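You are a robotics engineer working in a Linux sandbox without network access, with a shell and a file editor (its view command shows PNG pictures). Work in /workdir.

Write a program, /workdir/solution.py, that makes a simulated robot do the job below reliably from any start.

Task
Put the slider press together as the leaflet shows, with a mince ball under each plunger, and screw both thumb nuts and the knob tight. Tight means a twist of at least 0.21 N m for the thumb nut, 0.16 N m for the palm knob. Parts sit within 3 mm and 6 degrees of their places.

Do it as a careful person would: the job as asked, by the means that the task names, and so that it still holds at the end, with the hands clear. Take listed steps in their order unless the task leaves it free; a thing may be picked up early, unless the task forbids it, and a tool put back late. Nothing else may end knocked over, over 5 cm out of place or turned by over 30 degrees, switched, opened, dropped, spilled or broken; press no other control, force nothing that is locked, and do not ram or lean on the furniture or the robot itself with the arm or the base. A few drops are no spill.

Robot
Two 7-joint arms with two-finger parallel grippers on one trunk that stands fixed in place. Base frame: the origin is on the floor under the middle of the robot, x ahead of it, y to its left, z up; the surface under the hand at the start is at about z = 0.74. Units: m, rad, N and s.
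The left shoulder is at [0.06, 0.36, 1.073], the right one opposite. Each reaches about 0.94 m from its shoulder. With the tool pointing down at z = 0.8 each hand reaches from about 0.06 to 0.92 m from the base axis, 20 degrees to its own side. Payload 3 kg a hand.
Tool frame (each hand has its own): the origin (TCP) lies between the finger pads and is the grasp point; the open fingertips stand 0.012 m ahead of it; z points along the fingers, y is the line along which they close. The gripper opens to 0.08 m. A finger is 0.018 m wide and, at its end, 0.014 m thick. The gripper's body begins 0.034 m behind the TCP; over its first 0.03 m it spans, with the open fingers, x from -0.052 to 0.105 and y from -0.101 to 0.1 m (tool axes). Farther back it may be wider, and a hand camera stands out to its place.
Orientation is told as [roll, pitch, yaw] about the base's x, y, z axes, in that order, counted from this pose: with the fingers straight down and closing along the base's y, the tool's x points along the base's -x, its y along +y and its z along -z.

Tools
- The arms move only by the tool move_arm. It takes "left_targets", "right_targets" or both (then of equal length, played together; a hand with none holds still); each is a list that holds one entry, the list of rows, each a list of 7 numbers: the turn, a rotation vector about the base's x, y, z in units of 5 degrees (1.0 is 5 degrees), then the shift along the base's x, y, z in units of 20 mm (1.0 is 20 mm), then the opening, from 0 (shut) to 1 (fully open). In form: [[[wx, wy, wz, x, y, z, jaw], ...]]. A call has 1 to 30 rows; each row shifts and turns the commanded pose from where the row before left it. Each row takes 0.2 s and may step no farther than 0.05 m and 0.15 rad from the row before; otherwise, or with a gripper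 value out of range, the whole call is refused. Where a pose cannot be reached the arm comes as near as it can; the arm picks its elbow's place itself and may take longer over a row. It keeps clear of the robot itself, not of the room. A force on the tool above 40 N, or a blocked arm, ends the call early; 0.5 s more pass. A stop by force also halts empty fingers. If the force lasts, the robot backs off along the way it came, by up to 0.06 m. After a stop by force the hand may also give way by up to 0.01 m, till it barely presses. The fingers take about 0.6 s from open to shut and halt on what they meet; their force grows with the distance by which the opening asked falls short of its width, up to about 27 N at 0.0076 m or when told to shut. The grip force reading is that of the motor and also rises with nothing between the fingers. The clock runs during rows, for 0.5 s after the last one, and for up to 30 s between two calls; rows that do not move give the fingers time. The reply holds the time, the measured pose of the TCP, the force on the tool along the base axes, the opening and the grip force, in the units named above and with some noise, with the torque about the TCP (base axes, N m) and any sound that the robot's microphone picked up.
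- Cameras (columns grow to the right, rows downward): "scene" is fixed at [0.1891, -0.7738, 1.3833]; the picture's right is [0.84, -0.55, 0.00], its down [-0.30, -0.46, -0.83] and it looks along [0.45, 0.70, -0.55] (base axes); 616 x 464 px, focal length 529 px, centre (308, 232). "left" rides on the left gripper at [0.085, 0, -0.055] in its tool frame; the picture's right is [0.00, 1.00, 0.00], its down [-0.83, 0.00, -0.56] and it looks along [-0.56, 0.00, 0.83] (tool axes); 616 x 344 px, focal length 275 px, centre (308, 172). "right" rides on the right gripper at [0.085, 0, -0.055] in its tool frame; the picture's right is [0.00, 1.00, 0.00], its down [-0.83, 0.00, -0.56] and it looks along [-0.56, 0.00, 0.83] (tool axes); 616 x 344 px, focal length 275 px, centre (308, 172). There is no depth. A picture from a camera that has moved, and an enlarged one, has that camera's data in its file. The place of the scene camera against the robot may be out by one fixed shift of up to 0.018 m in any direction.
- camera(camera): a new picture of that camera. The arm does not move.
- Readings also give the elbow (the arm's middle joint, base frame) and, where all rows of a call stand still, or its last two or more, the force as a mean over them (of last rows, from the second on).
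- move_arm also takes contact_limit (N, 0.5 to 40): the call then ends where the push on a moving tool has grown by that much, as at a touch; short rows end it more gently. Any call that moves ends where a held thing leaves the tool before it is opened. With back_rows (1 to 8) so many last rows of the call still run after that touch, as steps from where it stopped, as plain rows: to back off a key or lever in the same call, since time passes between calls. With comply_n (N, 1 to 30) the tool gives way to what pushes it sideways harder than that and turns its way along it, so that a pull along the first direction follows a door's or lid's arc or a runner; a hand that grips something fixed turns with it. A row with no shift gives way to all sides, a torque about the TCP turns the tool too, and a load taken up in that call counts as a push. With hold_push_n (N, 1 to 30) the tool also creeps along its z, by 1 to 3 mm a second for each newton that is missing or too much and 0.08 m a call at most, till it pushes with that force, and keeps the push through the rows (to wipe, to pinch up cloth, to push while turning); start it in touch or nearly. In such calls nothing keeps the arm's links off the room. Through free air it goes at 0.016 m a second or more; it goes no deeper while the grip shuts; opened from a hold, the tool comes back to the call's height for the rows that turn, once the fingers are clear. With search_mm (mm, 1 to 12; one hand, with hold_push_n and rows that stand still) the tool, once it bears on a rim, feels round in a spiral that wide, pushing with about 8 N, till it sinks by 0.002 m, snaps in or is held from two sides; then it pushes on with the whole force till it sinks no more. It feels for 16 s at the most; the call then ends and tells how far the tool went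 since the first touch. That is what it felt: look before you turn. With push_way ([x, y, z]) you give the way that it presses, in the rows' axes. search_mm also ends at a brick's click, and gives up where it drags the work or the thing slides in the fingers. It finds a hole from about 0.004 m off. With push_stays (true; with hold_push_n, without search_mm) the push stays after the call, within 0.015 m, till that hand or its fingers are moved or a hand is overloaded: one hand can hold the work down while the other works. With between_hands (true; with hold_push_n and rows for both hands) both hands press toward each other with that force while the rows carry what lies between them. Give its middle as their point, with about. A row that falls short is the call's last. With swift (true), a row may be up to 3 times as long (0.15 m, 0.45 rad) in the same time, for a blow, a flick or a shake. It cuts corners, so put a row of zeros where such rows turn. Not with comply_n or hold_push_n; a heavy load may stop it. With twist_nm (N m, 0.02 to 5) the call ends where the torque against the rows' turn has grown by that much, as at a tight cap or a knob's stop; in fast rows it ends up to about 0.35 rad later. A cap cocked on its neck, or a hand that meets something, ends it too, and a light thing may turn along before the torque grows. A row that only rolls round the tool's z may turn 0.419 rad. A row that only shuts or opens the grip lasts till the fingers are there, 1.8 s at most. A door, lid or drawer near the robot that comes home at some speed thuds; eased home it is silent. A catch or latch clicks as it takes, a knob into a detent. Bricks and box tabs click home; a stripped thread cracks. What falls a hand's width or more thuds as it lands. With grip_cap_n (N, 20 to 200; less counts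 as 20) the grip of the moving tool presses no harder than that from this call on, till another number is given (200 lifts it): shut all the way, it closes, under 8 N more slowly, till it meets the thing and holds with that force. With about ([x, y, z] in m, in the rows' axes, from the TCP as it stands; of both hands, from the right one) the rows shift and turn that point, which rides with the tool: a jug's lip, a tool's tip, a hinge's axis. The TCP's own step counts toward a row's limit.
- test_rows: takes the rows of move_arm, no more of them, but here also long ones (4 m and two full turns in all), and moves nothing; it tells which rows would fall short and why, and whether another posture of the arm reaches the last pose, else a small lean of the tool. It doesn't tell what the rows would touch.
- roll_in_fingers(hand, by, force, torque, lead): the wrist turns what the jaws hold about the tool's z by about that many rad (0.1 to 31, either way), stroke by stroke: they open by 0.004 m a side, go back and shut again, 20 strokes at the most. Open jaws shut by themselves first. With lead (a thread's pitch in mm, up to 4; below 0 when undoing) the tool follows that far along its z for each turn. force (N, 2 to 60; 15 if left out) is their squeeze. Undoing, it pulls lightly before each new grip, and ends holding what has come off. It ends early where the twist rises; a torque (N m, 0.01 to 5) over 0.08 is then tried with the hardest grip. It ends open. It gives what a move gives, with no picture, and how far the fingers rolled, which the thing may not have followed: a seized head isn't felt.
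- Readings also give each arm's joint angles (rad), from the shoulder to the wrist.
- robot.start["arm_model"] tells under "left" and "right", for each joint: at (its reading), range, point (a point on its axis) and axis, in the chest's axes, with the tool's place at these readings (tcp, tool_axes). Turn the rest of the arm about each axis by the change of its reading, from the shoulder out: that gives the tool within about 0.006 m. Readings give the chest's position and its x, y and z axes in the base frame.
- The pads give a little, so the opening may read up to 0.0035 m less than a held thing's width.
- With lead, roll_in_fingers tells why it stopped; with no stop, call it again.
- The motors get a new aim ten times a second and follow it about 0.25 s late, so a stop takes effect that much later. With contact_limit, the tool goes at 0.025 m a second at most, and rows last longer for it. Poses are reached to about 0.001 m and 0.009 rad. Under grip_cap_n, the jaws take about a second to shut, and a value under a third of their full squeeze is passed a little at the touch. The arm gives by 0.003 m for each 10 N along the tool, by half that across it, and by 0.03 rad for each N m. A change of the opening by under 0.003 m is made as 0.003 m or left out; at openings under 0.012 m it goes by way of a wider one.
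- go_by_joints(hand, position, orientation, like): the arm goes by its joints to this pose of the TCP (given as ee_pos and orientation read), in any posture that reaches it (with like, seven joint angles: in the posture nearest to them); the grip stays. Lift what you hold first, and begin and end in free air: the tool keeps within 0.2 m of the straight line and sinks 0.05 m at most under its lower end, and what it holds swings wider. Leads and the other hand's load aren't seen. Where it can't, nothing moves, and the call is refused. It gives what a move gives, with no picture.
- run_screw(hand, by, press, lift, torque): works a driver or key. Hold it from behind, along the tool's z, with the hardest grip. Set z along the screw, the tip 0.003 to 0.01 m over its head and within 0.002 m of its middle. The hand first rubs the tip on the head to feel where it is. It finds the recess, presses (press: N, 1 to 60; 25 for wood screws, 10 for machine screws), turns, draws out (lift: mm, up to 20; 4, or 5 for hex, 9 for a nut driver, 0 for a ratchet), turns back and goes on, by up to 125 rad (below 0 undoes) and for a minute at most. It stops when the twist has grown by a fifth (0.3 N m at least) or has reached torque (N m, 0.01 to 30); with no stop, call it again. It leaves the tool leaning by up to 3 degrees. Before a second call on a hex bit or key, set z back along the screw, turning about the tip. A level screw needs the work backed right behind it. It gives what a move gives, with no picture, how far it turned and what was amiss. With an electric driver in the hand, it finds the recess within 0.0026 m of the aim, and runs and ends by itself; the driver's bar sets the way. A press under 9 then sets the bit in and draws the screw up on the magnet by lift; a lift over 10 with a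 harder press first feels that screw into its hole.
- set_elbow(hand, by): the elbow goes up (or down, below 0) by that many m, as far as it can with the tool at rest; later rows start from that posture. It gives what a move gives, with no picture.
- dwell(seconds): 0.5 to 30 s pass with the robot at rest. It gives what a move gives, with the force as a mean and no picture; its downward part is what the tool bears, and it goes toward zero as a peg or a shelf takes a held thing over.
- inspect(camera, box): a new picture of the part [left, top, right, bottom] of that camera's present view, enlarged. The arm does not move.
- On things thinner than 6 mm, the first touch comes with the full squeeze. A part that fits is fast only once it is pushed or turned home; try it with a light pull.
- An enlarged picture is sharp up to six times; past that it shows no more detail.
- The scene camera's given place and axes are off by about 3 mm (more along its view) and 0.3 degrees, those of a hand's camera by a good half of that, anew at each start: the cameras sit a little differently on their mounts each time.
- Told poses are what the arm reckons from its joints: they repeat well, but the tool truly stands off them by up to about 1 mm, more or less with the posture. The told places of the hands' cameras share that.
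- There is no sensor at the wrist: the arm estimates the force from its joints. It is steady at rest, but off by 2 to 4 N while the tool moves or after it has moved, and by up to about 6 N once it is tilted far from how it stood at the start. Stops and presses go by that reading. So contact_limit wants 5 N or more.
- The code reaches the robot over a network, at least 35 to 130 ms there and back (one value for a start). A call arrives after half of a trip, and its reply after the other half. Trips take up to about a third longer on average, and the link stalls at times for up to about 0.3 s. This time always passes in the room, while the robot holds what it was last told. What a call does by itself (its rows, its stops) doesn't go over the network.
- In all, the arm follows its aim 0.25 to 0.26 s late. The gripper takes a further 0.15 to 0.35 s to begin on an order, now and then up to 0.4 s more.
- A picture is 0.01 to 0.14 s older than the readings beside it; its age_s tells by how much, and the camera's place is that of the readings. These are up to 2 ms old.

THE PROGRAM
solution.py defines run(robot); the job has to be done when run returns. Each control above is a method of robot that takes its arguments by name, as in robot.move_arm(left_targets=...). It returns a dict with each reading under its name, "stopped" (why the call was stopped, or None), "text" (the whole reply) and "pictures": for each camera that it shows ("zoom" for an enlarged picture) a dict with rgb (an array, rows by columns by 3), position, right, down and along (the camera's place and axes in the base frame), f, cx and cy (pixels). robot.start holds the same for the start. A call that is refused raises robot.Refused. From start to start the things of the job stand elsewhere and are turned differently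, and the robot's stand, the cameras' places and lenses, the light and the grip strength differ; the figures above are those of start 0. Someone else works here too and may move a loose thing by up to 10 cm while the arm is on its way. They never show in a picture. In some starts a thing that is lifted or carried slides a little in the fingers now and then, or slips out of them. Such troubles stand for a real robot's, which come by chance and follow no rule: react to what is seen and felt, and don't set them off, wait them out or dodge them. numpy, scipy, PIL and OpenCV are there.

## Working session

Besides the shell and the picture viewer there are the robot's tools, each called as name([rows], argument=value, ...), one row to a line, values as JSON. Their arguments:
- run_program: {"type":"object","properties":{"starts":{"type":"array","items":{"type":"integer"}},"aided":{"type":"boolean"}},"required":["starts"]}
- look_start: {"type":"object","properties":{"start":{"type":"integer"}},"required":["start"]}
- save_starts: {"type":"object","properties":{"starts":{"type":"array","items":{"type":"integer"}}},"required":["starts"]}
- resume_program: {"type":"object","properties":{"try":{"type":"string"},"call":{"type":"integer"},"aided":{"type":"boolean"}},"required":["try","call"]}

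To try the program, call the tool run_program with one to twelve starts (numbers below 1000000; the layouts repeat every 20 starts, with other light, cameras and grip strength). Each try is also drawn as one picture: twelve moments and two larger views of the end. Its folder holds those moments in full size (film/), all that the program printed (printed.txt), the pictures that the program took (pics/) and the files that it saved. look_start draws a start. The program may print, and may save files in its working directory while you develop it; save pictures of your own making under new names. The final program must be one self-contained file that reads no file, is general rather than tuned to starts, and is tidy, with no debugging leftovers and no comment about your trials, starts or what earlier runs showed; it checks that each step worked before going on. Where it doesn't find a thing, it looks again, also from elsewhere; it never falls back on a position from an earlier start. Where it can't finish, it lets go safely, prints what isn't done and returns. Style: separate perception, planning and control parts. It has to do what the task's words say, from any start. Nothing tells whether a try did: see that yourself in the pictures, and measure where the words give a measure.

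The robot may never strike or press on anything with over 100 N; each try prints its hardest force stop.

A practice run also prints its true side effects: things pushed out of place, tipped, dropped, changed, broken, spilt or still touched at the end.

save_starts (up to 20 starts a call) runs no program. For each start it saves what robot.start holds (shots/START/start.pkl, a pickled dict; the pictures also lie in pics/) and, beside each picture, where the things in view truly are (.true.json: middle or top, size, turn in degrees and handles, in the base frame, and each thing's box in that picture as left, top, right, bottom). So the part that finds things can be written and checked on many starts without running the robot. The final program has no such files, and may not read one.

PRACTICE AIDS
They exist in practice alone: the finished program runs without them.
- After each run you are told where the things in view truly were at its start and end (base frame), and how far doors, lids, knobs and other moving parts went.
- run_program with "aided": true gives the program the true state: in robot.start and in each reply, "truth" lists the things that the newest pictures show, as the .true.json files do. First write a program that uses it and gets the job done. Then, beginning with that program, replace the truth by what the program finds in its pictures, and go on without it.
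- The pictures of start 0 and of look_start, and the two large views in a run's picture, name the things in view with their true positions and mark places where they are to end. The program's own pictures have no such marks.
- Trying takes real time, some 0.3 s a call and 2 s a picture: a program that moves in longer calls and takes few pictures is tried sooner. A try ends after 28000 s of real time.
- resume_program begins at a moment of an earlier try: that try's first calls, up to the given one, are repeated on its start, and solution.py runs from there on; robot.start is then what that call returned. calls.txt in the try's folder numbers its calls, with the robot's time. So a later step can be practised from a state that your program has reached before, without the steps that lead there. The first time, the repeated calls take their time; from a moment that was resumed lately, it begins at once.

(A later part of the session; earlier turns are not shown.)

```bash
cd /workdir; cat src/10_head.py src/20_shapes.py src/30_parts.py
```

```text
"""Puts the slider press together as its leaflet shows.

The file has five parts: the models of the parts and of the hand, perception, planning,
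control, and the job's steps. Units are m, rad, N and s unless a name or a note says otherwise.
"""
from dataclasses import dataclass, field

import cv2
import numpy as np
from scipy import ndimage
from scipy.spatial.transform import Rotation

MM = 0.001
DEG = np.pi / 180
UP = np.array([0.0, 0.0, 1.0])
HANDS = ("left", "right")


# ======================================================================================
# Geometry
# ======================================================================================

def unit(v):
    v = np.asarray(v, float)
    return v / np.maximum(np.linalg.norm(v, axis=-1, keepdims=True), 1e-12)


def turn(rotvec):
    return Rotation.from_rotvec(np.asarray(rotvec, float)).as_matrix()


def rotvec_of(matrix):
    return Rotation.from_matrix(matrix).as_rotvec()


def wrap(angle, period=2 * np.pi):
    return (angle + period / 2) % period - period / 2


def heading(angle):
    return np.array([np.cos(angle), np.sin(angle), 0.0])


def shortest_turn(a, b):
    """The rotation that takes direction a to direction b."""
    axis = np.cross(a, b)
    if np.linalg.norm(axis) < 1e-9:
        axis = np.cross(a, [0.6, 0.8, 0.0] if abs(a[2]) > 0.5 else UP)
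    return turn(unit(axis) * np.arccos(np.clip(np.dot(a, b), -1, 1)))


class Pose:
    """A place p and a rotation R."""

    def __init__(self, p=(0.0, 0.0, 0.0), R=None):
        self.p = np.array(p, float)
        self.R = np.eye(3) if R is None else np.array(R, float)

    def __matmul__(self, other):
        return Pose(self.p + self.R @ other.p, self.R @ other.R)

    def inverse(self):
        return Pose(-self.R.T @ self.p, self.R.T)

    def apply(self, points):
        return np.asarray(points, float) @ self.R.T + self.p

    def local(self, points):
        return (np.asarray(points, float) - self.p) @ self.R

    def shifted(self, by):
        return Pose(self.p + by, self.R)

    def raised(self, by):
        return self.shifted(by * UP)

    def at_height(self, z):
        return Pose([self.p[0], self.p[1], z], self.R)

    def twisted(self, twist):
        """Shifted by twist[:3] and turned about its own origin by twist[3:], in outer axes."""
        return Pose(self.p + twist[:3], turn(twist[3:]) @ self.R)

    @property
    def axis(self):
        return self.R[:, 2]

    @property
    def yaw(self):
        return np.arctan2(self.R[1, 0], self.R[0, 0])

    @property
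    def tilt(self):
        return np.arccos(np.clip(self.R[2, 2], -1, 1))


def upright(x, y, z, yaw=0.0):
    return Pose([x, y, z], turn(yaw * UP))


# ======================================================================================
# Models: shapes that can tell where their edges show, from the leaflet's parts
# ======================================================================================

EDGE_STEP = 1.2 * MM
SKIN = 0.2 * MM


def line_edge(a, b, step=EDGE_STEP):
    a, b = np.asarray(a, float), np.asarray(b, float)
    count = max(2, int(np.linalg.norm(b - a) / step))
    share = (np.arange(count)[:, None] + 0.5) / count
    return a + share * (b - a), np.tile(unit(b - a), (count, 1))


def circle_edge(radius, z, centre=(0.0, 0.0), step=EDGE_STEP):
    angle = np.linspace(0, 2 * np.pi, max(24, int(2 * np.pi * radius / step)), endpoint=False)
    c, s = np.cos(angle), np.sin(angle)
    return (np.stack([centre[0] + radius * c, centre[1] + radius * s, z + 0 * c], 1),
            np.stack([-s, c, 0 * c], 1))


def joined(edges):
    edges = list(edges) + [(np.zeros((0, 3)), np.zeros((0, 3)))]
    return np.vstack([e[0] for e in edges]), np.vstack([e[1] for e in edges])


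class Lathe:
    """A turned part. Its outline runs (radius, height) in mm, up the outside and down the bore.

    creases lists the outline's corners that show as circles; smooth parts show by their rim only.
    """
    CELL = 0.1 * MM

    def __init__(self, outline, creases=(), rim=True):
        self.outline = np.array(outline, float) * MM
        self.creases = [self.outline[i] for i in creases]
        self.radius, self.height = self.outline.max(0)
        self.rim = rim
        both_sides = np.vstack([self.outline, self.outline[::-1] * [-1, 1]])
        self.pad = int(self.radius / self.CELL) + 4
        section = np.zeros((int(self.height / self.CELL) + 8, 2 * self.pad), np.uint8)
        for half in np.split(both_sides, 2):
            cv2.fillPoly(section, [np.round(half / self.CELL + [self.pad, 4]).astype(np.int32)], 1)
        self.section = cv2.erode(section, np.ones((5, 5), np.uint8))[:, self.pad:] > 0
        self.samples, self.normals = self._sample_outline()

    def _sample_outline(self):
        samples, normals = [], []
        for a, b in zip(self.outline[:-1], self.outline[1:]):
            if b[1] > a[1]:
                count = max(2, int(np.linalg.norm(b - a) / (0.15 * MM)))
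                samples.append(a + (np.arange(count)[:, None] + 0.5) / count * (b - a))
                normals.append(np.tile(unit([b[1] - a[1], a[0] - b[0]]), (count, 1)))
        return np.vstack(samples), np.vstack(normals)

    def contains(self, points):
        column = np.round(np.hypot(points[..., 0], points[..., 1]) / self.CELL).astype(int)
        row = np.round(points[..., 2] / self.CELL).astype(int) + 4
        rows, columns = self.section.shape
        return self.section[np.clip(row, 0, rows - 1), np.clip(column, 0, columns - 1)]

    def bounds(self):
        return np.array([[-self.radius, -self.radius, 0], [self.radius, self.radius, self.height]])

    def hull(self):
        return np.vstack([circle_edge(r, z, step=8 * MM)[0] for r, z in self.outline])

    def edges(self, eye):
        circles = [circle_edge(r, z) for r, z in self.creases]
        return joined(circles + ([self._rim(eye)] if self.rim else []))

    def _rim(self, eye):
        """Where the eye's rays graze the surface."""
        (r, z), (nr, nz) = self.samples.T, self.normals.T
        cosine = (r + nz / nr * (z - eye[2])) / max(np.hypot(eye[0], eye[1]), 1e-6)
        keep = np.tile(np.abs(cosine) < 1, 2)
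        half = np.arccos(np.clip(cosine, -1, 1))
        angle = (np.arctan2(eye[1], eye[0]) + np.concatenate([half, -half]))[keep]
        r, z, nr, nz = (np.tile(v, 2)[keep] for v in (r, z, nr, nz))
        points = np.stack([r * np.cos(angle), r * np.sin(angle), z], 1)
        normals = np.stack([nr * np.cos(angle), nr * np.sin(angle), nz], 1)
        spread = np.unique(np.round(points / EDGE_STEP), axis=0, return_index=True)[1]
        return points[spread], unit(np.cross(normals, points - eye))[spread]


class Slab:
    """A flat block (sizes in mm) with holes along its middle line; its top face's edges show."""

    def __init__(self, length, width, height, holes=(), hole_radius=0.0):
        self.half = np.array([length, width]) * MM / 2
        self.height = height * MM
        self.holes = [x * MM for x in holes]
        self.hole_radius = hole_radius * MM

    def contains(self, points):
        inside = np.all(np.abs(points[..., :2]) < self.half - SKIN, -1)
        return inside & (points[..., 2] > SKIN) & (points[..., 2] < self.height - SKIN)

    def bounds(self):
        return np.array([[*-self.half, 0], [*self.half, self.height]])

    def hull(self):
        return box_corners(self.bounds())

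    def edges(self, eye):
        corners = [[*(self.half * s), self.height] for s in ((1, 1), (-1, 1), (-1, -1), (1, -1))]
        return joined([line_edge(corners[i - 1], corners[i], 2.5 * EDGE_STEP) for i in range(4)]
                      + [circle_edge(self.hole_radius, self.height, (x, 0), EDGE_STEP / 2)
                         for x in self.holes])


def box_corners(bounds):
    return np.array([[x, y, z] for x in bounds[:, 0] for y in bounds[:, 1] for z in bounds[:, 2]])


def ray_meets(shape, points, eye):
    """Which of the rays from the points to the eye pass through the shape (all in its frame)."""
    low, high = shape.bounds()
    way = unit(eye - points)
    way = np.where(np.abs(way) < 1e-9, 1e-9, way)
    a, b = (low - points) / way, (high - points) / way
    near, far = np.maximum(np.minimum(a, b).max(1), 0), np.maximum(a, b).min(1)
    crossing = np.flatnonzero(far > near)
    meets = np.zeros(len(points), bool)
    if len(crossing):
        along = np.linspace(near[crossing], far[crossing], 48, axis=1)
        probes = points[crossing, None] + along[..., None] * way[crossing, None]
        meets[crossing] = shape.contains(probes).any(1)
    return meets


class Body:
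    """Shapes fixed to one another, each at its offset. Masks only hide what lies behind them."""

    def __init__(self, members, masks=()):
        self.members = [(shape, np.array(offset, float)) for shape, offset in members]
        self.masks = [(shape, np.array(offset, float)) for shape, offset in masks]

    def hull(self):
        return np.vstack([shape.hull() + offset for shape, offset in self.members])

    def hides(self, points, eye):
        hidden = np.zeros(len(points), bool)
        for shape, offset in self.members + self.masks:
            hidden |= ray_meets(shape, points - offset, eye - offset)
        return hidden

    def visible_edges(self, eye):
        found = [(shape.edges(eye - offset), offset) for shape, offset in self.members]
        points, tangents = joined((p + offset, t) for (p, t), offset in found)
        seen = ~self.hides(points, eye)
        return points[seen], tangents[seen]


def alone(shape):
    return Body([(shape, (0, 0, 0))])


def rod(radius, height):
    return Lathe([(0, 0), (radius, 0), (radius, height), (0, height)])


TABLE_Z = 0.74
BASE_TOP = 16 * MM
SEAT_PITCH = 80 * MM
POST_X = 135 * MM

PLATE = Slab(320, 100, 16)
SEAT = Lathe([(23.1, 0), (26.3, 0), (26.3, 4.5), (25.8, 5), (23.9, 5), (23.1, 4.2), (23.1, 0)],
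             creases=(2, 3, 4, 5), rim=False)
POST = Lathe([(0, 0), (5, 0), (5, 119), (4, 120), (4, 138), (3, 139), (0, 139)])
BASE = Body([(PLATE, (0, 0, 0))] + [(SEAT, (k * SEAT_PITCH, 0, BASE_TOP)) for k in (-1, 0, 1)]
            + [(POST, (k * POST_X, 0, BASE_TOP)) for k in (-1, 1)])


def finger_hulls(gap):
    """Convex pieces, in the tool's frame, that together cover the fingers with a small margin."""
    pad = box_corners(np.array([[-11, -2, -8], [11, 16.5, 14]]))
    shank = np.vstack([box_corners(np.array([[-12, 8, -9], [12, 18, -5]])),
                       box_corners(np.array([[-13, 14, -36], [13, 30, -26]]))])
    return [(piece * MM + [0, gap / 2, 0]) * [1, side, 1] for piece in (pad, shank) for side in (1, -1)]
```

```bash
cd /workdir; cat src/40_edges.py src/50_survey.py
```

```text
# ======================================================================================
# Perception: pictures, and fitting a model's edges to them
# ======================================================================================

class View:
    """One picture with its camera. camera.R has the columns right, down and along."""

    def __init__(self, picture, correction=None, tool=None, gap=0.08):
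        axes = np.stack([picture["right"], picture["down"], picture["along"]], 1)
        self.told = Pose(picture["position"], Rotation.from_matrix(axes).as_matrix())
        self.camera = self.told @ (correction or Pose())
        self.f = float(picture["f"])
        self.centre = np.array([picture["cx"], picture["cy"]], float) - 0.5
        self.rgb = np.asarray(picture["rgb"])
        self.tool = tool
        self.covered = np.zeros(self.rgb.shape[:2], np.uint8)
        self._tones = {}
        if tool is not None:
            for hull in finger_hulls(gap):
                self.cover(self.nominal_pixels(tool.apply(hull)))

    @property
    def eye(self):
        return self.camera.p

    def nominal_pixels(self, points):
        local = self.camera.local(points)
        return self.centre + self.f * local[..., :2] / np.maximum(local[..., 2:], 0.01)

    def project(self, points):
        """Pixel indices and depths of points."""
        return self.nominal_pixels(points), self.camera.local(points)[..., 2]

    def rays(self, pixels):
        flat = (np.asarray(pixels, float) - self.centre) / self.f
        return np.concatenate([flat, np.ones(flat.shape[:-1] + (1,))], -1) @ self.camera.R.T

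    def on_plane(self, pixels, z):
        rays = self.rays(pixels)
        return self.eye + rays * (z - self.eye[2]) / np.minimum(rays[..., 2:], -1e-3)

    def cover(self, pixels):
        """Marks the convex patch round these pixels as hidden."""
        outline = cv2.convexHull(np.clip(np.round(pixels), -8000, 8000).astype(np.int32))
        cv2.fillConvexPoly(self.covered, outline, 1)

    def shows(self, pixels, border=2):
        height, width = self.covered.shape
        u, v = np.moveaxis(np.round(pixels).astype(int), -1, 0)
        inside = (u >= border) & (u < width - border) & (v >= border) & (v < height - border)
        return inside & (self.covered[np.clip(v, 0, height - 1), np.clip(u, 0, width - 1)] == 0)

    def tones(self, blur):
        """The picture on a scale where an edge in the shade counts nearly as one in the light."""
        if blur not in self._tones:
            smooth = cv2.GaussianBlur(self.rgb.astype(np.float32), (0, 0), blur)
            self._tones[blur] = np.log(smooth + 25)
        return self._tones[blur]


def sample(image, pixels, how=cv2.INTER_LINEAR):
    pixels = pixels.astype(np.float32)
    return cv2.remap(image, pixels[..., 0], pixels[..., 1], how, borderMode=cv2.BORDER_REPLICATE)


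class EdgeHits:
    """For each visible edge point of a body: the picture's edges across it, within reach.

    offsets are in m at the point's depth, and slopes tells how a point's shift changes them.
    """
    KEPT = 6
    HALF_STRENGTH = 0.035

    def __init__(self, view, body, pose, reach):
        points, tangents = body.visible_edges(pose.local(view.eye))
        points, tangents = pose.apply(points), tangents @ pose.R.T
        pixels, depths = view.project(points)
        seen = view.shows(pixels) & (depths > 0.03)
        self.view, self.points = view, points[seen]
        self.pixels, depths, tangents = pixels[seen], depths[seen], tangents[seen]
        along = unit(view.project(self.points + 1e-5 * tangents)[0] - self.pixels)
        self.across = np.stack([-along[:, 1], along[:, 0]], 1)
        self.pixel_size = depths / view.f
        lean = np.sum(self.across * (self.pixels - view.centre), 1) / view.f
        self.slopes = np.column_stack([self.across, -lean]) @ view.camera.R.T
        self.offsets = self.strengths = np.zeros((0, self.KEPT))
        if len(self.points):
            self._search(along, reach)

    def _search(self, along, reach):
        size = np.median(self.pixel_size)
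        span = int(np.clip(reach / size, 4, 90))
        steps = np.arange(-span, span + 0.25, 0.5)
        lines = self.pixels[:, None] + steps[None, :, None] * self.across[:, None]
        tones = self.view.tones(0.8)
        beside = np.clip(0.3 * MM / size, 0.7, 2.0) * along[:, None]
        profile = sum(sample(tones, lines + k * beside, cv2.INTER_CUBIC) for k in (-1, 0, 1)) / 3
        slope = np.sqrt(np.mean((profile[:, 2:] - profile[:, :-2]) ** 2, -1))
        before, middle, after = slope[:, :-2], slope[:, 1:-1], slope[:, 2:]
        peak = (middle > before) & (middle >= after) & self.view.shows(lines[:, 2:-2], 1)
        fine = 0.25 * (before - after) / np.minimum(before - 2 * middle + after, -1e-9)
        strength = np.where(peak, middle ** 2 / (middle ** 2 + self.HALF_STRENGTH ** 2), 0)
        strength *= 0.7 + 0.3 * middle / (middle.max(1, keepdims=True) + 1e-9)
        best = np.argsort(-strength, 1)[:, :self.KEPT]
        offsets = steps[2:-2] + np.clip(fine, -0.25, 0.25)
        self.offsets = np.take_along_axis(offsets, best, 1) * self.pixel_size[:, None]
        self.strengths = np.take_along_axis(strength, best, 1)

    def twist_slopes(self, origin):
        """How the offsets change with a twist (shift, turn) of the body about origin."""
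        return np.hstack([self.slopes, np.cross(self.points - origin, self.slopes)])


def best_shift(hits, slopes, reach):
    """The shift along two directions at which most edge points meet an edge, and its score."""
    offsets, strengths = (np.vstack([getattr(h, n) for h in hits]) for n in ("offsets", "strengths"))
    thin = slice(None, None, max(1, len(slopes) // 250))
    width = max(reach / 10, np.median(np.concatenate([h.pixel_size for h in hits])) * 0.7)
    line = np.arange(-reach, reach + 1e-9, width)
    grid = np.stack(np.meshgrid(line, line), -1).reshape(-1, 2)
    misses = offsets[None, thin] - (grid @ slopes[thin].T)[..., None]
    scores = (strengths[thin] * np.exp(-0.5 * (misses / width) ** 2)).max(2).mean(1)
    return grid[np.argmax(scores)]


def solve_edges(hits, slopes, spreads, past, widths):
    """Robust least squares for the parameters' step; each width narrows the choice of edges.

    spreads are the parameters' prior spreads and past how far they have gone already.
    Returns the step and the share of the edge points that then lie on an edge.
    """
    offsets, strengths = (np.vstack([getattr(h, n) for h in hits]) for n in ("offsets", "strengths"))
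    grain = np.concatenate([h.pixel_size for h in hits])
    rows, step = np.arange(len(slopes)), np.zeros(len(spreads))
    for width in widths:
        width = np.maximum(width, 0.6 * grain)
        for _ in range(3):
            misses = offsets - (slopes @ step)[:, None]
            fits = strengths * np.exp(-0.5 * (misses / width[:, None]) ** 2)
            choice = fits.argmax(1)
            weights = fits[rows, choice] / (3 * width) ** 2
            normal = slopes.T @ (weights[:, None] * slopes) + np.diag(spreads ** -2.0)
            pull = slopes.T @ (weights * offsets[rows, choice]) - past / spreads ** 2
            step = np.linalg.solve(normal, pull)
    near = np.abs(offsets - (slopes @ step)[:, None]) < np.maximum(0.35 * MM, grain)[:, None]
    return step, float(np.mean((strengths * near).max(1)))


@dataclass
class Fit:
    pose: Pose
    support: float
    count: int


SLIDE = np.eye(6)[:2]
SLIDE_AND_LIFT = np.eye(6)[:3]
SLIDE_AND_YAW = np.eye(6)[[0, 1, 5]]


def fit_body(views, body, pose, twists=SLIDE, spreads=None, reach=4 * MM):
    """Moves the body by the given twists till its edges lie on the pictures' edges.

    The first two twists are searched over the whole reach first.
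    """
    twists = np.asarray(twists, float)
    spreads = np.full(len(twists), 0.05) if spreads is None else np.asarray(spreads, float)
    past, support = np.zeros(len(twists)), 0.0
    for stage, (span, widths) in enumerate([(1.5 * reach, None),
                                            (max(reach / 2, 2 * MM), [0.8 * MM, 0.5 * MM, 0.3 * MM]),
                                            (1.2 * MM, [0.3 * MM, 0.2 * MM, 0.12 * MM])]):
        hits = [EdgeHits(view, body, pose, span) for view in views]
        slopes = np.vstack([h.twist_slopes(pose.p) for h in hits]) @ twists.T
        if len(slopes) < 15:
            return Fit(pose, 0.0, len(slopes))
        if stage == 0:
            step = np.concatenate([best_shift(hits, slopes[:, :2], reach), np.zeros(len(twists) - 2)])
        else:
            step, support = solve_edges(hits, slopes, spreads, past, widths)
        past += step
        pose = pose.twisted(step @ twists)
    return Fit(pose, support, len(slopes))


def calibrate(views, body, pose):
    """Finds how the camera sits on its mount, from views of one upright body from several sides.

    Returns the camera's correction and the body's fit.
    """
    twists = np.eye(6)[[0, 1, 2, 5]]
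    spreads = np.array([0.05, 0.05, 1 * MM, 0.3] + [2 * MM] * 3 + [0.2 * DEG] * 3)
    poses = [fit_body([view], body, pose, SLIDE_AND_YAW, reach=8 * MM).pose for view in views]
    past, correction, support = np.zeros(10), Pose(), 0.0
    for widths in (None, [0.5 * MM, 0.3 * MM], [0.3 * MM, 0.15 * MM]):
        hits = [EdgeHits(view, body, pose if widths else own, 2 * MM) for view, own in zip(views, poses)]
        if widths is None:
            for h, own in zip(hits, poses):
                moved = own.apply(pose.local(h.points)) - h.points
                h.offsets = h.offsets * 0 + np.sum(h.slopes * moved, 1)[:, None]
        slopes = np.vstack([np.hstack([h.twist_slopes(pose.p) @ twists.T,
                                       -h.twist_slopes(h.view.eye) @ np.kron(np.eye(2), h.view.camera.R)])
                            for h in hits])
        step, support = solve_edges(hits, slopes, spreads, past, widths or [5 * MM, 1 * MM])
        past += step
        pose = pose.twisted(step[:4] @ twists)
        correction = correction @ Pose(step[4:7], turn(step[7:]))
        for view in views:
            view.camera = view.told @ correction
    return correction, Fit(pose, support, len(slopes))


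# ======================================================================================
# Perception: colours, and a map of the table from several pictures
# ======================================================================================

# ln(red / green) and ln(blue / green), less the same for the table's green.
TINTS = {"green": (0.0, 0.0), "grey": (0.13, 0.15), "purple": (0.5, 0.85),
         "meat": (0.5, -0.27), "brass": (0.42, -1.0), "wood": (0.72, -0.62)}


class Colours:
    """A picture's pixels sorted by material; the table sets the scale for colour and light."""

    def __init__(self, view):
        self.view = view
        logs = np.log(cv2.GaussianBlur(view.rgb.astype(np.float32), (0, 0), 0.9) + 4)
        logs -= self._table_colour(logs)
        tint = logs[..., [0, 2]] - logs[..., 1:2]
        nearest = np.argmin([np.sum((tint - t) ** 2, -1) for t in np.float32(list(TINTS.values()))], 0)
        self.layers = {name: nearest == i for i, name in enumerate(TINTS)}
        green, grey = self.layers["green"], self.layers["grey"]
        light = logs.mean(-1)
        light -= self._spread(light, green & (view.covered == 0))
        sharp = view.tones(0.6).mean(-1)
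        slope = np.hypot(cv2.Sobel(sharp, -1, 1, 0), cv2.Sobel(sharp, -1, 0, 1)) / 8
        self.layers.update(white=grey & (light > 0.3), black=(grey | green) & (light < -0.55),
                           steel=grey & (light > -0.5), warm=self.layers["meat"] | self.layers["wood"],
                           light=light, busy=np.clip(slope / 0.08, 0, 1) * (grey | green))

    def _table_colour(self, logs):
        height, width = logs.shape[:2]
        pixels = np.stack(np.meshgrid(np.arange(0, width, 3), np.arange(0, height, 3)), -1).reshape(-1, 2)
        x, y, _ = self.view.on_plane(pixels, TABLE_Z).T
        pixels = pixels[(x > 0.28) & (x < 0.95) & (np.abs(y) < 0.6) & self.view.shows(pixels)]
        colours = logs[pixels[:, 1], pixels[:, 0]] if len(pixels) > 50 else logs.reshape(-1, 3)
        greenness = colours[:, 1] - 0.8 * colours[:, 0] - 0.2 * colours[:, 2]
        return np.median(colours[greenness > np.percentile(greenness, 60)], 0)

    @staticmethod
    def _spread(values, where):
        """The values' broad mean over the chosen pixels, round each pixel."""
        size = values.shape[::-1]
        small = [cv2.resize(np.float32(m), (size[0] // 8, size[1] // 8), interpolation=cv2.INTER_AREA)
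                 for m in (values * where, where)]
        total, weight = (cv2.GaussianBlur(m, (0, 0), 4) for m in small)
        return cv2.resize(total / (weight + 0.01), size)


def kernel(inner, outer, cell):
    """Averages over a ring."""
    line = np.arange(-np.ceil(outer / cell), np.ceil(outer / cell) + 1) * cell
    radius = np.hypot(*np.meshgrid(line, line))
    ring = np.clip((outer - radius) / cell + 0.5, 0, 1) * np.clip((radius - inner) / cell + 0.5 + (inner == 0), 0, 1)
    return np.float32(ring / ring.sum())


def bar_kernel(length, width, yaw, cell, size):
    line = np.arange(-np.ceil(size / cell), np.ceil(size / cell) + 1) * cell
    x, y = np.meshgrid(line, line, indexing="ij")
    along, across = x * np.cos(yaw) + y * np.sin(yaw), y * np.cos(yaw) - x * np.sin(yaw)
    return np.float32(np.clip((length / 2 - np.abs(along)) / cell + 0.5, 0, 1)
                      * np.clip((width / 2 - np.abs(across)) / cell + 0.5, 0, 1))


class TableMap:
    """What the pictures show at each spot of a level plane, averaged over the pictures."""
    CELL = 2 * MM

    def __init__(self, views, low=(0.14, -0.80), high=(1.10, 0.76)):
        self.colours = [Colours(view) for view in views]
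        self.low = np.array(low)
        lines = [np.arange(a, b, self.CELL) for a, b in zip(low, high)]
        self.xy = np.stack(np.meshgrid(*lines, indexing="ij"), -1)
        self._plane = (None, None)

    def _sight(self, height):
        if self._plane[0] != height:
            points = np.dstack([self.xy, np.full(self.xy.shape[:2], TABLE_Z + height)])
            sights = []
            for colours in self.colours:
                view = colours.view
                pixels, depths = view.project(points)
                steep = (view.eye[2] - TABLE_Z - height) / np.linalg.norm(points - view.eye, axis=-1)
                sights.append((np.float32(pixels), np.float32(view.shows(pixels) * (depths > 0.05) * steep ** 3)))
            self._plane = (height, sights)
        return self._plane[1]

    def layer(self, name, height):
        sights = self._sight(height)
        total = sum(sample(np.float32(c.layers[name]), pixels) * weight
                    for c, (pixels, weight) in zip(self.colours, sights))
        return total / (sum(weight for _, weight in sights) + 0.01)

    def ring_mean(self, layer, inner, outer):
        return cv2.filter2D(layer, -1, kernel(inner * MM, outer * MM, self.CELL))

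    def spot(self, name, height, inside, outside):
        """High where a round patch of the material lies with none of it around (sizes in mm)."""
        layer = self.layer(name, height * MM)
        return self.ring_mean(layer, *inside) - self.ring_mean(layer, *outside)

    def strip(self, layer, length, width, rim, step=6 * DEG):
        """The same for a rectangle in any direction; returns the scores and the directions."""
        best, yaws = np.full(layer.shape, -9, np.float32), np.zeros(layer.shape)
        size = np.hypot(length, width) / 2 + 2 * rim
        for yaw in np.arange(-np.pi / 2, np.pi / 2, step):
            inner = bar_kernel(length, width, yaw, self.CELL, size)
            outer = bar_kernel(length + 2 * rim, width + 2 * rim, yaw, self.CELL, size) - inner
            score = cv2.filter2D(layer, -1, inner / inner.sum() - outer / outer.sum())
            yaws[score > best] = yaw
            best = np.maximum(best, score)
        return best, yaws

    def peaks(self, score, least, apart, count):
        """The best spots as (x, y, score, cell), no two nearer than apart."""
        score, found = score.copy(), []
        while len(found) < count and score.max() > least:
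            cell = np.unravel_index(np.argmax(score), score.shape)
            found.append((*self.xy[cell], float(score[cell]), cell))
            score[np.linalg.norm(self.xy - self.xy[cell], axis=-1) < apart] = -9
        return found
```

```bash
cd /workdir; cat dev/xlib.py dev/lib.py dev/sheet.py dev/sv1.py
```

```text
import numpy as np, pickle, time
from scipy.spatial.transform import Rotation as Rot
R0=np.diag([-1.,1,-1])
def down(yaw=0,pitch=0,roll=0):
    return Rot.from_euler('z',yaw,degrees=True).as_matrix()@Rot.from_euler('y',pitch,degrees=True).as_matrix()@Rot.from_euler('x',roll,degrees=True).as_matrix()@R0
class X:
    def __init__(s,robot):
        s.r=robot; s.st=robot.start; s.jaw={'left':1.,'right':1.}; s.log=[]
        if 'left_ee_pos' not in s.st: s.st=robot.dwell(seconds=0.5)
        for h in s.jaw:
            s.jaw[h]=1.0 if s.st[h+'_finger_gap']>0.078 else (0.0 if s.st[h+'_grasp_force']>5 else s.st[h+'_finger_gap']/0.08)
    def pose(s,h):
        return np.array(s.st[h+'_ee_pos']),Rot.from_euler('xyz',s.st[h+'_orientation']).as_matrix()@R0
    def rows(s,h,rows,**k):
        s.st=s.r.move_arm(**{h+'_targets':[[[float(v) for v in r] for r in rows]]},**k)
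        s.jaw[h]=rows[-1][6]
        if s.st['stopped']: print('STOP',h,s.st['stopped'])
        return s.st
    def go(s,h,p=None,R=None,jaw=None,step=0.04,still=1,**k):
        p0,Ra=s.pose(h)
        p=p0 if p is None else np.array(p,float); R=Ra if R is None else R
        w=Rot.from_matrix(R@Ra.T).as_rotvec(); d=p-p0
        n=int(max(1,np.ceil(np.linalg.norm(d)/step),np.ceil(np.linalg.norm(w)/0.14)))
        j=s.jaw[h] if jaw is None else jaw
        rows=[[*(w/n/np.radians(5)),*(d/n/0.02),j]]*n+[[0]*6+[j]]*still
        for i in range(0,len(rows),30):
            s.rows(h,rows[i:i+30],**k)
            if s.st['stopped']: break
        return s.st
    def grip(s,h,width,n=1,**k):
        return s.rows(h,[[0]*6+[width/0.08]]*n,**k)
    def show(s,h,tag=''):
        t=s.st; print(tag,h,'t',t['clock'],'p',t[h+'_ee_pos'],'o',t[h+'_orientation'],'F',t.get(h+'_mean force',t[h+'_ft_force']),'T',t[h+'_ft_torque'],'gap',t[h+'_finger_gap'],'gf',t[h+'_grasp_force'])
    def cam(s,h):
        p,R=s.pose(h)
        return p+R@[0.085,0,-0.055],R@np.array([[0,1,0],[-0.8278,0,-0.561],[-0.561,0,0.8278]]).T
    def pic(s,h,tag=''):
        r=s.r.camera(camera=h); P=r['pictures'][h]; s.keep(h,tag,P,r); return P
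    def keep(s,h,tag,P,r):
        s.log.append(dict(tag=tag,hand=h,pic=P,truth=r.get('truth'),poses={k:s.pose(k) for k in s.jaw},gap={k:s.st[k+'_finger_gap'] for k in s.jaw}))
    def zoom(s,h,pt,width,tag=''):
        if h=='scene':
            P=s.scene; c=P['position']; A=np.array([P['right'],P['down'],P['along']]).T; f=P['f']; W,H=616,464
        else:
            c,A=s.cam(h); f=275.4; W,H=616,344
        q=A.T@(np.array(pt)-c); u=W/2+f*q[0]/q[2]; v=H/2+f*q[1]/q[2]
        w=min(W,max(W/6,f*width/q[2])); hh=w*H/W
        l=np.clip(u-w/2,0,W-w); t=np.clip(v-hh/2,0,H-hh)
        r=s.r.inspect(camera=h,box=[int(l),int(t),int(l+w),int(t+hh)]); P=r['pictures']['zoom']; s.keep(h,tag,P,r); return P
    def save(s): pickle.dump(s.log,open('log.pkl','wb'))
    def truth(s,name,near=None):
        T=[t for t in s.r.start['truth'] if t['name']==name]
        if near is not None: T.sort(key=lambda t:np.hypot(t['centre'][0]-near[0],t['centre'][1]-near[1]))
        return T
    def aim(s,h,pt,dist,R,**k):
        """put the camera's axis on pt from dist"""
        along=R@[-0.561,0,0.8278]
        return s.go(h,np.array(pt)-dist*along-R@[0.085,0,-0.055],R,**k)
import glob,sys,os
sys.path.insert(0,'/workdir/dev')
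from sheet import *
import sheet as _s
_src=''.join(open(f).read() for f in sorted(glob.glob('/workdir/src/*.py')))
open('/workdir/dev/_sol.py','w').write(_src)
from _sol import *
np.set_printoptions(precision=4,suppress=True,linewidth=160)
def mkview(l,corr=None):
    h=l['hand']
    if h=='scene': return View(l['pic'])
    return View(l['pic'],corr,Pose(*l['poses'][h]),l['gap'][h])
def overlay(view,items,scale=1,gain=1.3,crop=None,mask=True):
    im=(255*(view.rgb/255.)**(1/gain)).astype(np.uint8)
    if mask: im[view.covered>0,2]=np.minimum(255,im[view.covered>0,2].astype(int)+50)
    im=cv2.resize(im,None,fx=scale,fy=scale,interpolation=cv2.INTER_CUBIC)
    for body,pose in items:
        p,_=body.visible_edges(pose.local(view.eye)); uv=view.project(pose.apply(p))[0]
        for u,v in uv:
            u,v=int((u+.5)*scale),int((v+.5)*scale)
            if 0<=u<im.shape[1] and 0<=v<im.shape[0]: im[v,u]=(255,0,0)
    return im
import sys,pickle,cv2,numpy as np,glob
def sheet(ims,cols=3,scale=1.0,out='v/a.png',tags=None,gain=1.0):
    H=max(i.shape[0] for i in ims); W=max(i.shape[1] for i in ims)
    rows=(len(ims)+cols-1)//cols; m=np.zeros((rows*H,cols*W,3),np.uint8)
    for k,i in enumerate(ims):
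        i=np.ascontiguousarray((255*(i/255.)**(1/gain)).astype(np.uint8))
        if tags: cv2.putText(i,str(tags[k]),(4,16),0,0.55,(255,255,0),1,cv2.LINE_AA)
        m[k//cols*H:k//cols*H+i.shape[0],k%cols*W:k%cols*W+i.shape[1]]=i
    if scale!=1: m=cv2.resize(m,None,fx=scale,fy=scale,interpolation=cv2.INTER_AREA if scale<1 else cv2.INTER_CUBIC)
    cv2.imwrite(out,m[...,::-1])
def rundir(n):
    a=str(n).split(':'); return glob.glob(f'/workdir/runs/{int(a[0]):03d}_'+('start'+a[1] if len(a)>1 else '*'))[0]
def load(n): return pickle.load(open(rundir(n)+'/log.pkl','rb'))
if __name__=='__main__':
    L=load(sys.argv[1]); idx=eval(sys.argv[2]) if len(sys.argv)>2 else range(len(L))
    sheet([L[i]['pic']['rgb'] for i in idx],int(sys.argv[3]) if len(sys.argv)>3 else 3,float(sys.argv[4]) if len(sys.argv)>4 else 1,tags=[f"{i} {L[i]['tag']}" for i in idx],gain=1.2)
def bp(P,u,v,z):
    d=P['right']*(u-P['cx'])/P['f']+P['down']*(v-P['cy'])/P['f']+P['along']
    return P['position']+d*(z-P['position'][2])/d[2]
def pr(P,X):
    q=np.asarray(X)-P['position']; z=q@P['along']
    return np.stack([P['cx']+P['f']*(q@P['right'])/z,P['cy']+P['f']*(q@P['down'])/z],-1)
def rect(P,o,ex,ey,xr,yr,s,grid=5,gain=1.4):
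    """xr,yr in mm; s px per mm; ey up"""
    xs=np.arange(xr[0],xr[1],1/s); ys=np.arange(yr[1],yr[0],-1/s)
    X=np.asarray(o)+xs[None,:,None]*1e-3*np.asarray(ex)+ys[:,None,None]*1e-3*np.asarray(ey)
    uv=(pr(P,X)-0.5).astype(np.float32)
    im=cv2.remap(P['rgb'],uv[...,0],uv[...,1],cv2.INTER_CUBIC)
    im=(255*(im/255.)**(1/gain)).astype(np.uint8)
    if grid:
        ov=im.copy()
        for g in range(int(np.ceil(xr[0]/grid))*grid,int(xr[1]),grid):
            u=int(round((g-xr[0])*s)); cv2.line(ov,(u,0),(u,9999),(0,255,255),1)
            if g%(2*grid)==0: cv2.putText(im,str(g),(u+1,im.shape[0]-3),0,0.4,(255,0,0),1); cv2.putText(ov,str(g),(u+1,im.shape[0]-3),0,0.4,(255,0,0),1)
        for g in range(int(np.ceil(yr[0]/grid))*grid,int(yr[1]),grid):
            v=int(round((yr[1]-g)*s)); cv2.line(ov,(0,v),(9999,v),(0,255,255),1)
            if g%(2*grid)==0: cv2.putText(im,str(g),(1,v-2),0,0.4,(255,0,0),1); cv2.putText(ov,str(g),(1,v-2),0,0.4,(255,0,0),1)
        im=cv2.addWeighted(im,0.65,ov,0.35,0)
    return im
from lib import *
import time
for s in eval(sys.argv[1]):
    L=load(f'5:{s}'); t0=time.time()
    M=TableMap([mkview(l) for l in L if l['tag']=='survey'])
    sc={}
    sc['disc']=M.spot('white',12,(0,24),(30,38))
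    sc['plunger']=M.spot('purple',12,(0,24),(31,38))
    sc['ball']=M.spot('meat',22,(0,18),(28,36))
    sc['knob']=M.spot('wood',30,(0,19),(30,38))
    sc['bush']=M.spot('brass',21,(5,13),(19,25))
    sc['nut']=M.spot('black',17,(0,15),(21,28))
    st=M.layer('steel',0.066); li=M.layer('light',0.066)
    sc['ring']=np.minimum(M.ring_mean(st,27.5,29.5)-M.ring_mean(st,33,37),(M.ring_mean(li,27.5,29.5)-M.ring_mean(li,18,24))*1.5)
    sc['base'],yb=M.strip(M.layer('black',0.016),0.32,0.1,0.015)
    sc['bar'],yr=M.strip(M.layer('steel',0.014),0.31,0.036,0.012,3*DEG)
    print(s,round(time.time()-t0,1),' '.join(k+str([round(p[2],2) for p in M.peaks(v,0.05,0.2 if k in('bar','base') else 0.04,{'knob':2,'bush':3,'nut':3,'base':2,'bar':2}.get(k,4))]).replace(' ','') for k,v in sc.items()))
ims=[np.clip(np.dstack([M.layer(n,z) for n in ns])*255,0,255).astype(np.uint8)[::-1,::-1] for ns,z in [(('warm','green','steel'),0.0),(('busy','black','white'),0.012),(('busy','busy','steel'),0.05),(('busy','green','steel'),0.09)]]
sheet(ims,2,1.1)
```

View /workdir/start0/pics/000_scene.png

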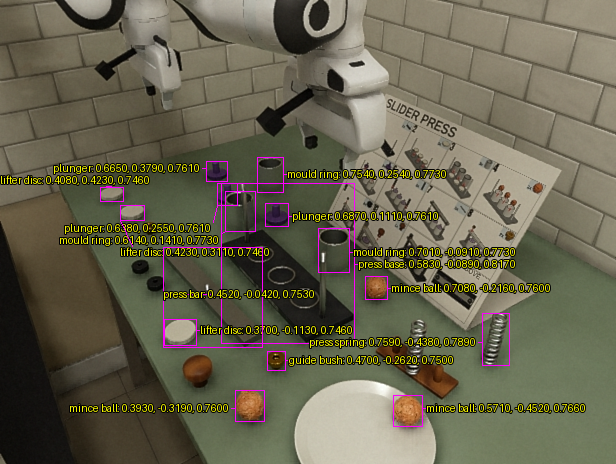

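```bash
cd /workdir; cat dev/e3.py; cat dev/e2.py; cat shots/7/pics/*scene*.true.json | head -c 3000; ls shots/7 shots/7/pics
```

```text
def run(robot):
    x=X(robot); x.scene=robot.start['pictures']['scene']
    x.go('right',[0.40,-0.45,1.1]); 
    def sweep(h,sg):
        R=down(0,10)
        for cx,cy in [(0.55,0.42),(0.40,0.42),(0.26,0.42),(0.26,0.12),(0.40,0.12),(0.55,0.12)]:
            x.go(h,np.array([cx,cy*sg,1.16])-R@[0.085,0,-0.055],R); x.pic(h,'survey')
        t=x.truth('press base')[0]; b=np.array([*t['centre'][:2],0.756])
        x.zoom(h,x.pose(h)[0],0.14,'fingers')
        for yaw,pitch,d in [(-55,0,0.28),(0,0,0.28),(55,0,0.28),(0,25,0.28),(0,0,0.42)]:
            x.aim(h,b,d,down(yaw,pitch),still=2); x.zoom(h,b,0.25 if yaw==0 else 0.36,'calib')
        x.go(h,[0.40,0.45*sg,1.1],down(0))
    sweep('left',1); sweep('right',-1)
    x.save()
def run(robot):
    x=X(robot); x.scene=robot.start['pictures']['scene']
    def show_off(h,o,p,zg,name,open_=0.08,width=0.0,w=0.10,yaw=0,dz=0.0,**k):
        sg=1 if h=='left' else -1
        x.go(h,[p[0],p[1],0.97],down(yaw),jaw=open_/0.08); x.go(h,[p[0],p[1],zg],step=0.02); x.go(h,[p[0],p[1],zg])
        x.grip(h,width,**k); x.show(h,name)
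        x.zoom(h,[p[0],p[1],zg-0.005],0.12,name+' own')
        x.go(h,[p[0],p[1],0.97],step=0.02); x.go(h,[0.42,0.06*sg,1.0],down(0)); x.show(h,name)
        x.go(h,R=down(80*sg if h=='right' else -80))
        x.zoom(o,[0.42,0.06*sg,1.0-dz],w,name)
        x.go(h,[p[0],p[1],0.97],down(yaw)); x.go(h,[p[0],p[1],zg+0.0005],step=0.02); x.grip(h,open_); x.go(h,[p[0],p[1],0.97])
    x.go('left',[0.45,0.35,1.05])
    x.go('right',[0.42,-0.3,1.1],down(90))
    x.aim('right',[0.42,0.06,0.985],0.25,down(90,-55.9)); x.show('right')
    show_off('left','right',(0.423,0.311),0.754,'disc',dz=0.01)
    x.pic('right','hand')
    x.go('left',[0.42,0.10,0.90],down(-90)); x.pic('right','hand'); x.go('left',[0.42,0.10,0.90],down(0));x.pic('right','hand'); x.go('left',[0.42,0.10,1.0])
    show_off('left','right',(0.754,0.254),0.795,'ring',w=0.16,dz=0.02)
    show_off('left','right',(0.665,0.379),0.772,'plunger',0.05,dz=0.015)
    show_off('left','right',(0.3712,0.0932),0.754,'nut',0.05,w=0.06,dz=0.008)
    show_off('left','right',(0.4311,0.2155),0.762,'bush',0.05,w=0.06,dz=0.01)
    x.go('right',[0.42,-0.3,1.1],down(90)); x.go('right',[0.42,-0.3,1.1],down(0))
    x.go('left',[0.42,0.3,1.1],down(-90))
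    x.aim('left',[0.42,-0.06,0.985],0.25,down(-90,-55.9)); x.show('left')
    show_off('right','left',(0.357,-0.224),0.766,'knob',0.07,w=0.10,dz=0.01)
    show_off('right','left',(0.759,-0.438),0.825,'spring',0.06,w=0.22,dz=0.03)
    show_off('right','left',(0.393,-0.319),0.762,'ball',0.07,width=0.038,w=0.10,dz=0.0)
    x.go('left',[0.45,0.3,1.1],down(-90))
    x.go('right',[0.5,-0.3,1.05],down(0))
    x.aim('right',[0.585,-0.228,0.88],0.16,down(0,-40)); x.zoom('right',[0.585,-0.228,0.877],0.09,'post'); x.pic('right','post')
    x.aim('right',[0.452,-0.042,0.76],0.25,down(0,-20)); x.zoom('right',[0.452,-0.042,0.755],0.06,'stud'); x.zoom('right',[0.442,0.095,0.752],0.06,'hole')
    x.save()
{"time_s": 0.0, "things": [{"name": "press base", "centre": [0.583, -0.074, 0.817], "size": [0.32, 0.1, 0.155], "yaw": -97.0, "tilt": 0, "foot_top_z": [0.74, 0.895], "box": [312, 167, 395, 309]}, {"name": "lifter disc", "centre": [0.436, 0.179, 0.746], "size": [0.053, 0.053, 0.012], "yaw": -136.0, "tilt": 0, "foot_top_z": [0.74, 0.752], "box": [243, 200, 265, 215]}, {"name": "mould ring", "centre": [0.744, 0.139, 0.773], "size": [0.06, 0.06, 0.066], "yaw": -165.0, "tilt": 0, "foot_top_z": [0.74, 0.806], "box": [362, 166, 388, 201]}, {"name": "mince ball", "centre": [0.684, -0.462, 0.76], "size": [0.041, 0.041, 0.041], "yaw": -44.0, "tilt": 0, "foot_top_z": [0.74, 0.781], "box": [475, 353, 499, 376]}, {"name": "plunger", "centre": [0.369, -0.083, 0.761], "size": [0.052, 0.052, 0.041], "yaw": -176.0, "tilt": 0, "foot_top_z": [0.74, 0.781], "box": [247, 266, 271, 291]}, {"name": "lifter disc", "centre": [0.623, 0.193, 0.746], "size": [0.053, 0.053, 0.012], "yaw": -3.0, "tilt": 0, "foot_top_z": [0.74, 0.752], "box": [312, 183, 332, 197]}, {"name": "mould ring", "centre": [0.748, -0.062, 0.773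], "size": [0.06, 0.06, 0.066], "yaw": -77.0, "tilt": 0, "foot_top_z": [0.74, 0.806], "box": [400, 209, 429, 247]}, {"name": "mince ball", "centre": [0.468, -0.382, 0.765], "size": [0.041, 0.041, 0.041], "yaw": -132.0, "tilt": 0, "foot_top_z": [0.745, 0.786], "box": [349, 352, 371, 375]}, {"name": "plunger", "centre": [0.385, 0.288, 0.761], "size": [0.052, 0.052, 0.041], "yaw": 81.0, "tilt": 0, "foot_top_z": [0.74, 0.781], "box": [212, 176, 233, 197]}, {"name": "lifter disc", "centre": [0.467, 0.368, 0.746], "size": [0.053, 0.053, 0.012], "yaw": 152.0, "tilt": 0, "foot_top_z": [0.74, 0.752], "box": [235, 161, 255, 174]}, {"name": "mould ring", "centre": [0.603, 0.283, 0.773], "size": [0.06, 0.06, 0.066], "yaw": 20.0, "tilt": 0, "foot_top_z": [0.74, 0.806], "box": [291, 149, 314, 182]}, {"name": "mince ball", "centre": [0.375, -0.322, 0.76], "size": [0.041, 0.041, 0.041], "yaw": 174.0, "tilt": 0, "foot_top_z": [0.74, 0.781], "box": [288, 343, 311, 369]}, {"name": "plunger", "centre": [0.577, 0.437, 0.761], "size": [0.052, 0.052, 0.041], "yaw": -5.0, "tilt": 0, "foot_top_z": [0.74, 0.781], "box": [266, 137, 285, 155]}, {"name": "press bar", "centre": [0.472, -0.057, 0.753], "size": [0.31, 0.036, 0.026], "yaw": -90.0, "tilt": 0, "foot_top_z": [0.74, 0.766], "box": [271, 219, 335, 313]}, {"name": "press spring", "centre": [0.584, -0.354, 0.763], "size": [0.025, 0.025, 0.098], "yaw": -91.0, "tilt": 97, "foot_top_z": [0.742, 0.784], "box": [385, 324, 435, 351]}, {"name": "guide bush", "centre": [0.372, 0.006, 0.75], "size": [0.028, 0.028, 0.021], "yaw": 25.0, "tilt": 0, "foot_top_z": [0.74, 0.761], "box": [242, 247, 255, 260]}]}shots/7:
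pics
start.pkl

shots/7/pics:
000_left.json
000_left.png
000_left.true.json
000_right.json
000_right.png
000_right.true.json
000_scene.json
000_scene.png
000_scene.true.json
```

```bash
cd /workdir; python3 dev/sv1.py "[7]"; cp v/a.png v/b.png; python3 dev/sheet.py 5:7 "[0,2,5,12,15,17]" 2 0.9
```

```text
7 4.2 disc[0.99,0.99,0.98,0.65] plunger[0.98,0.98,0.97,0.07] ball[0.9,0.89,0.84,0.59] knob[0.71,0.47] bush[0.9,0.87] nut[0.83,0.81,0.66] ring[0.91,0.89,0.71,0.2] base[0.65,0.42] bar[0.84,0.43]
```

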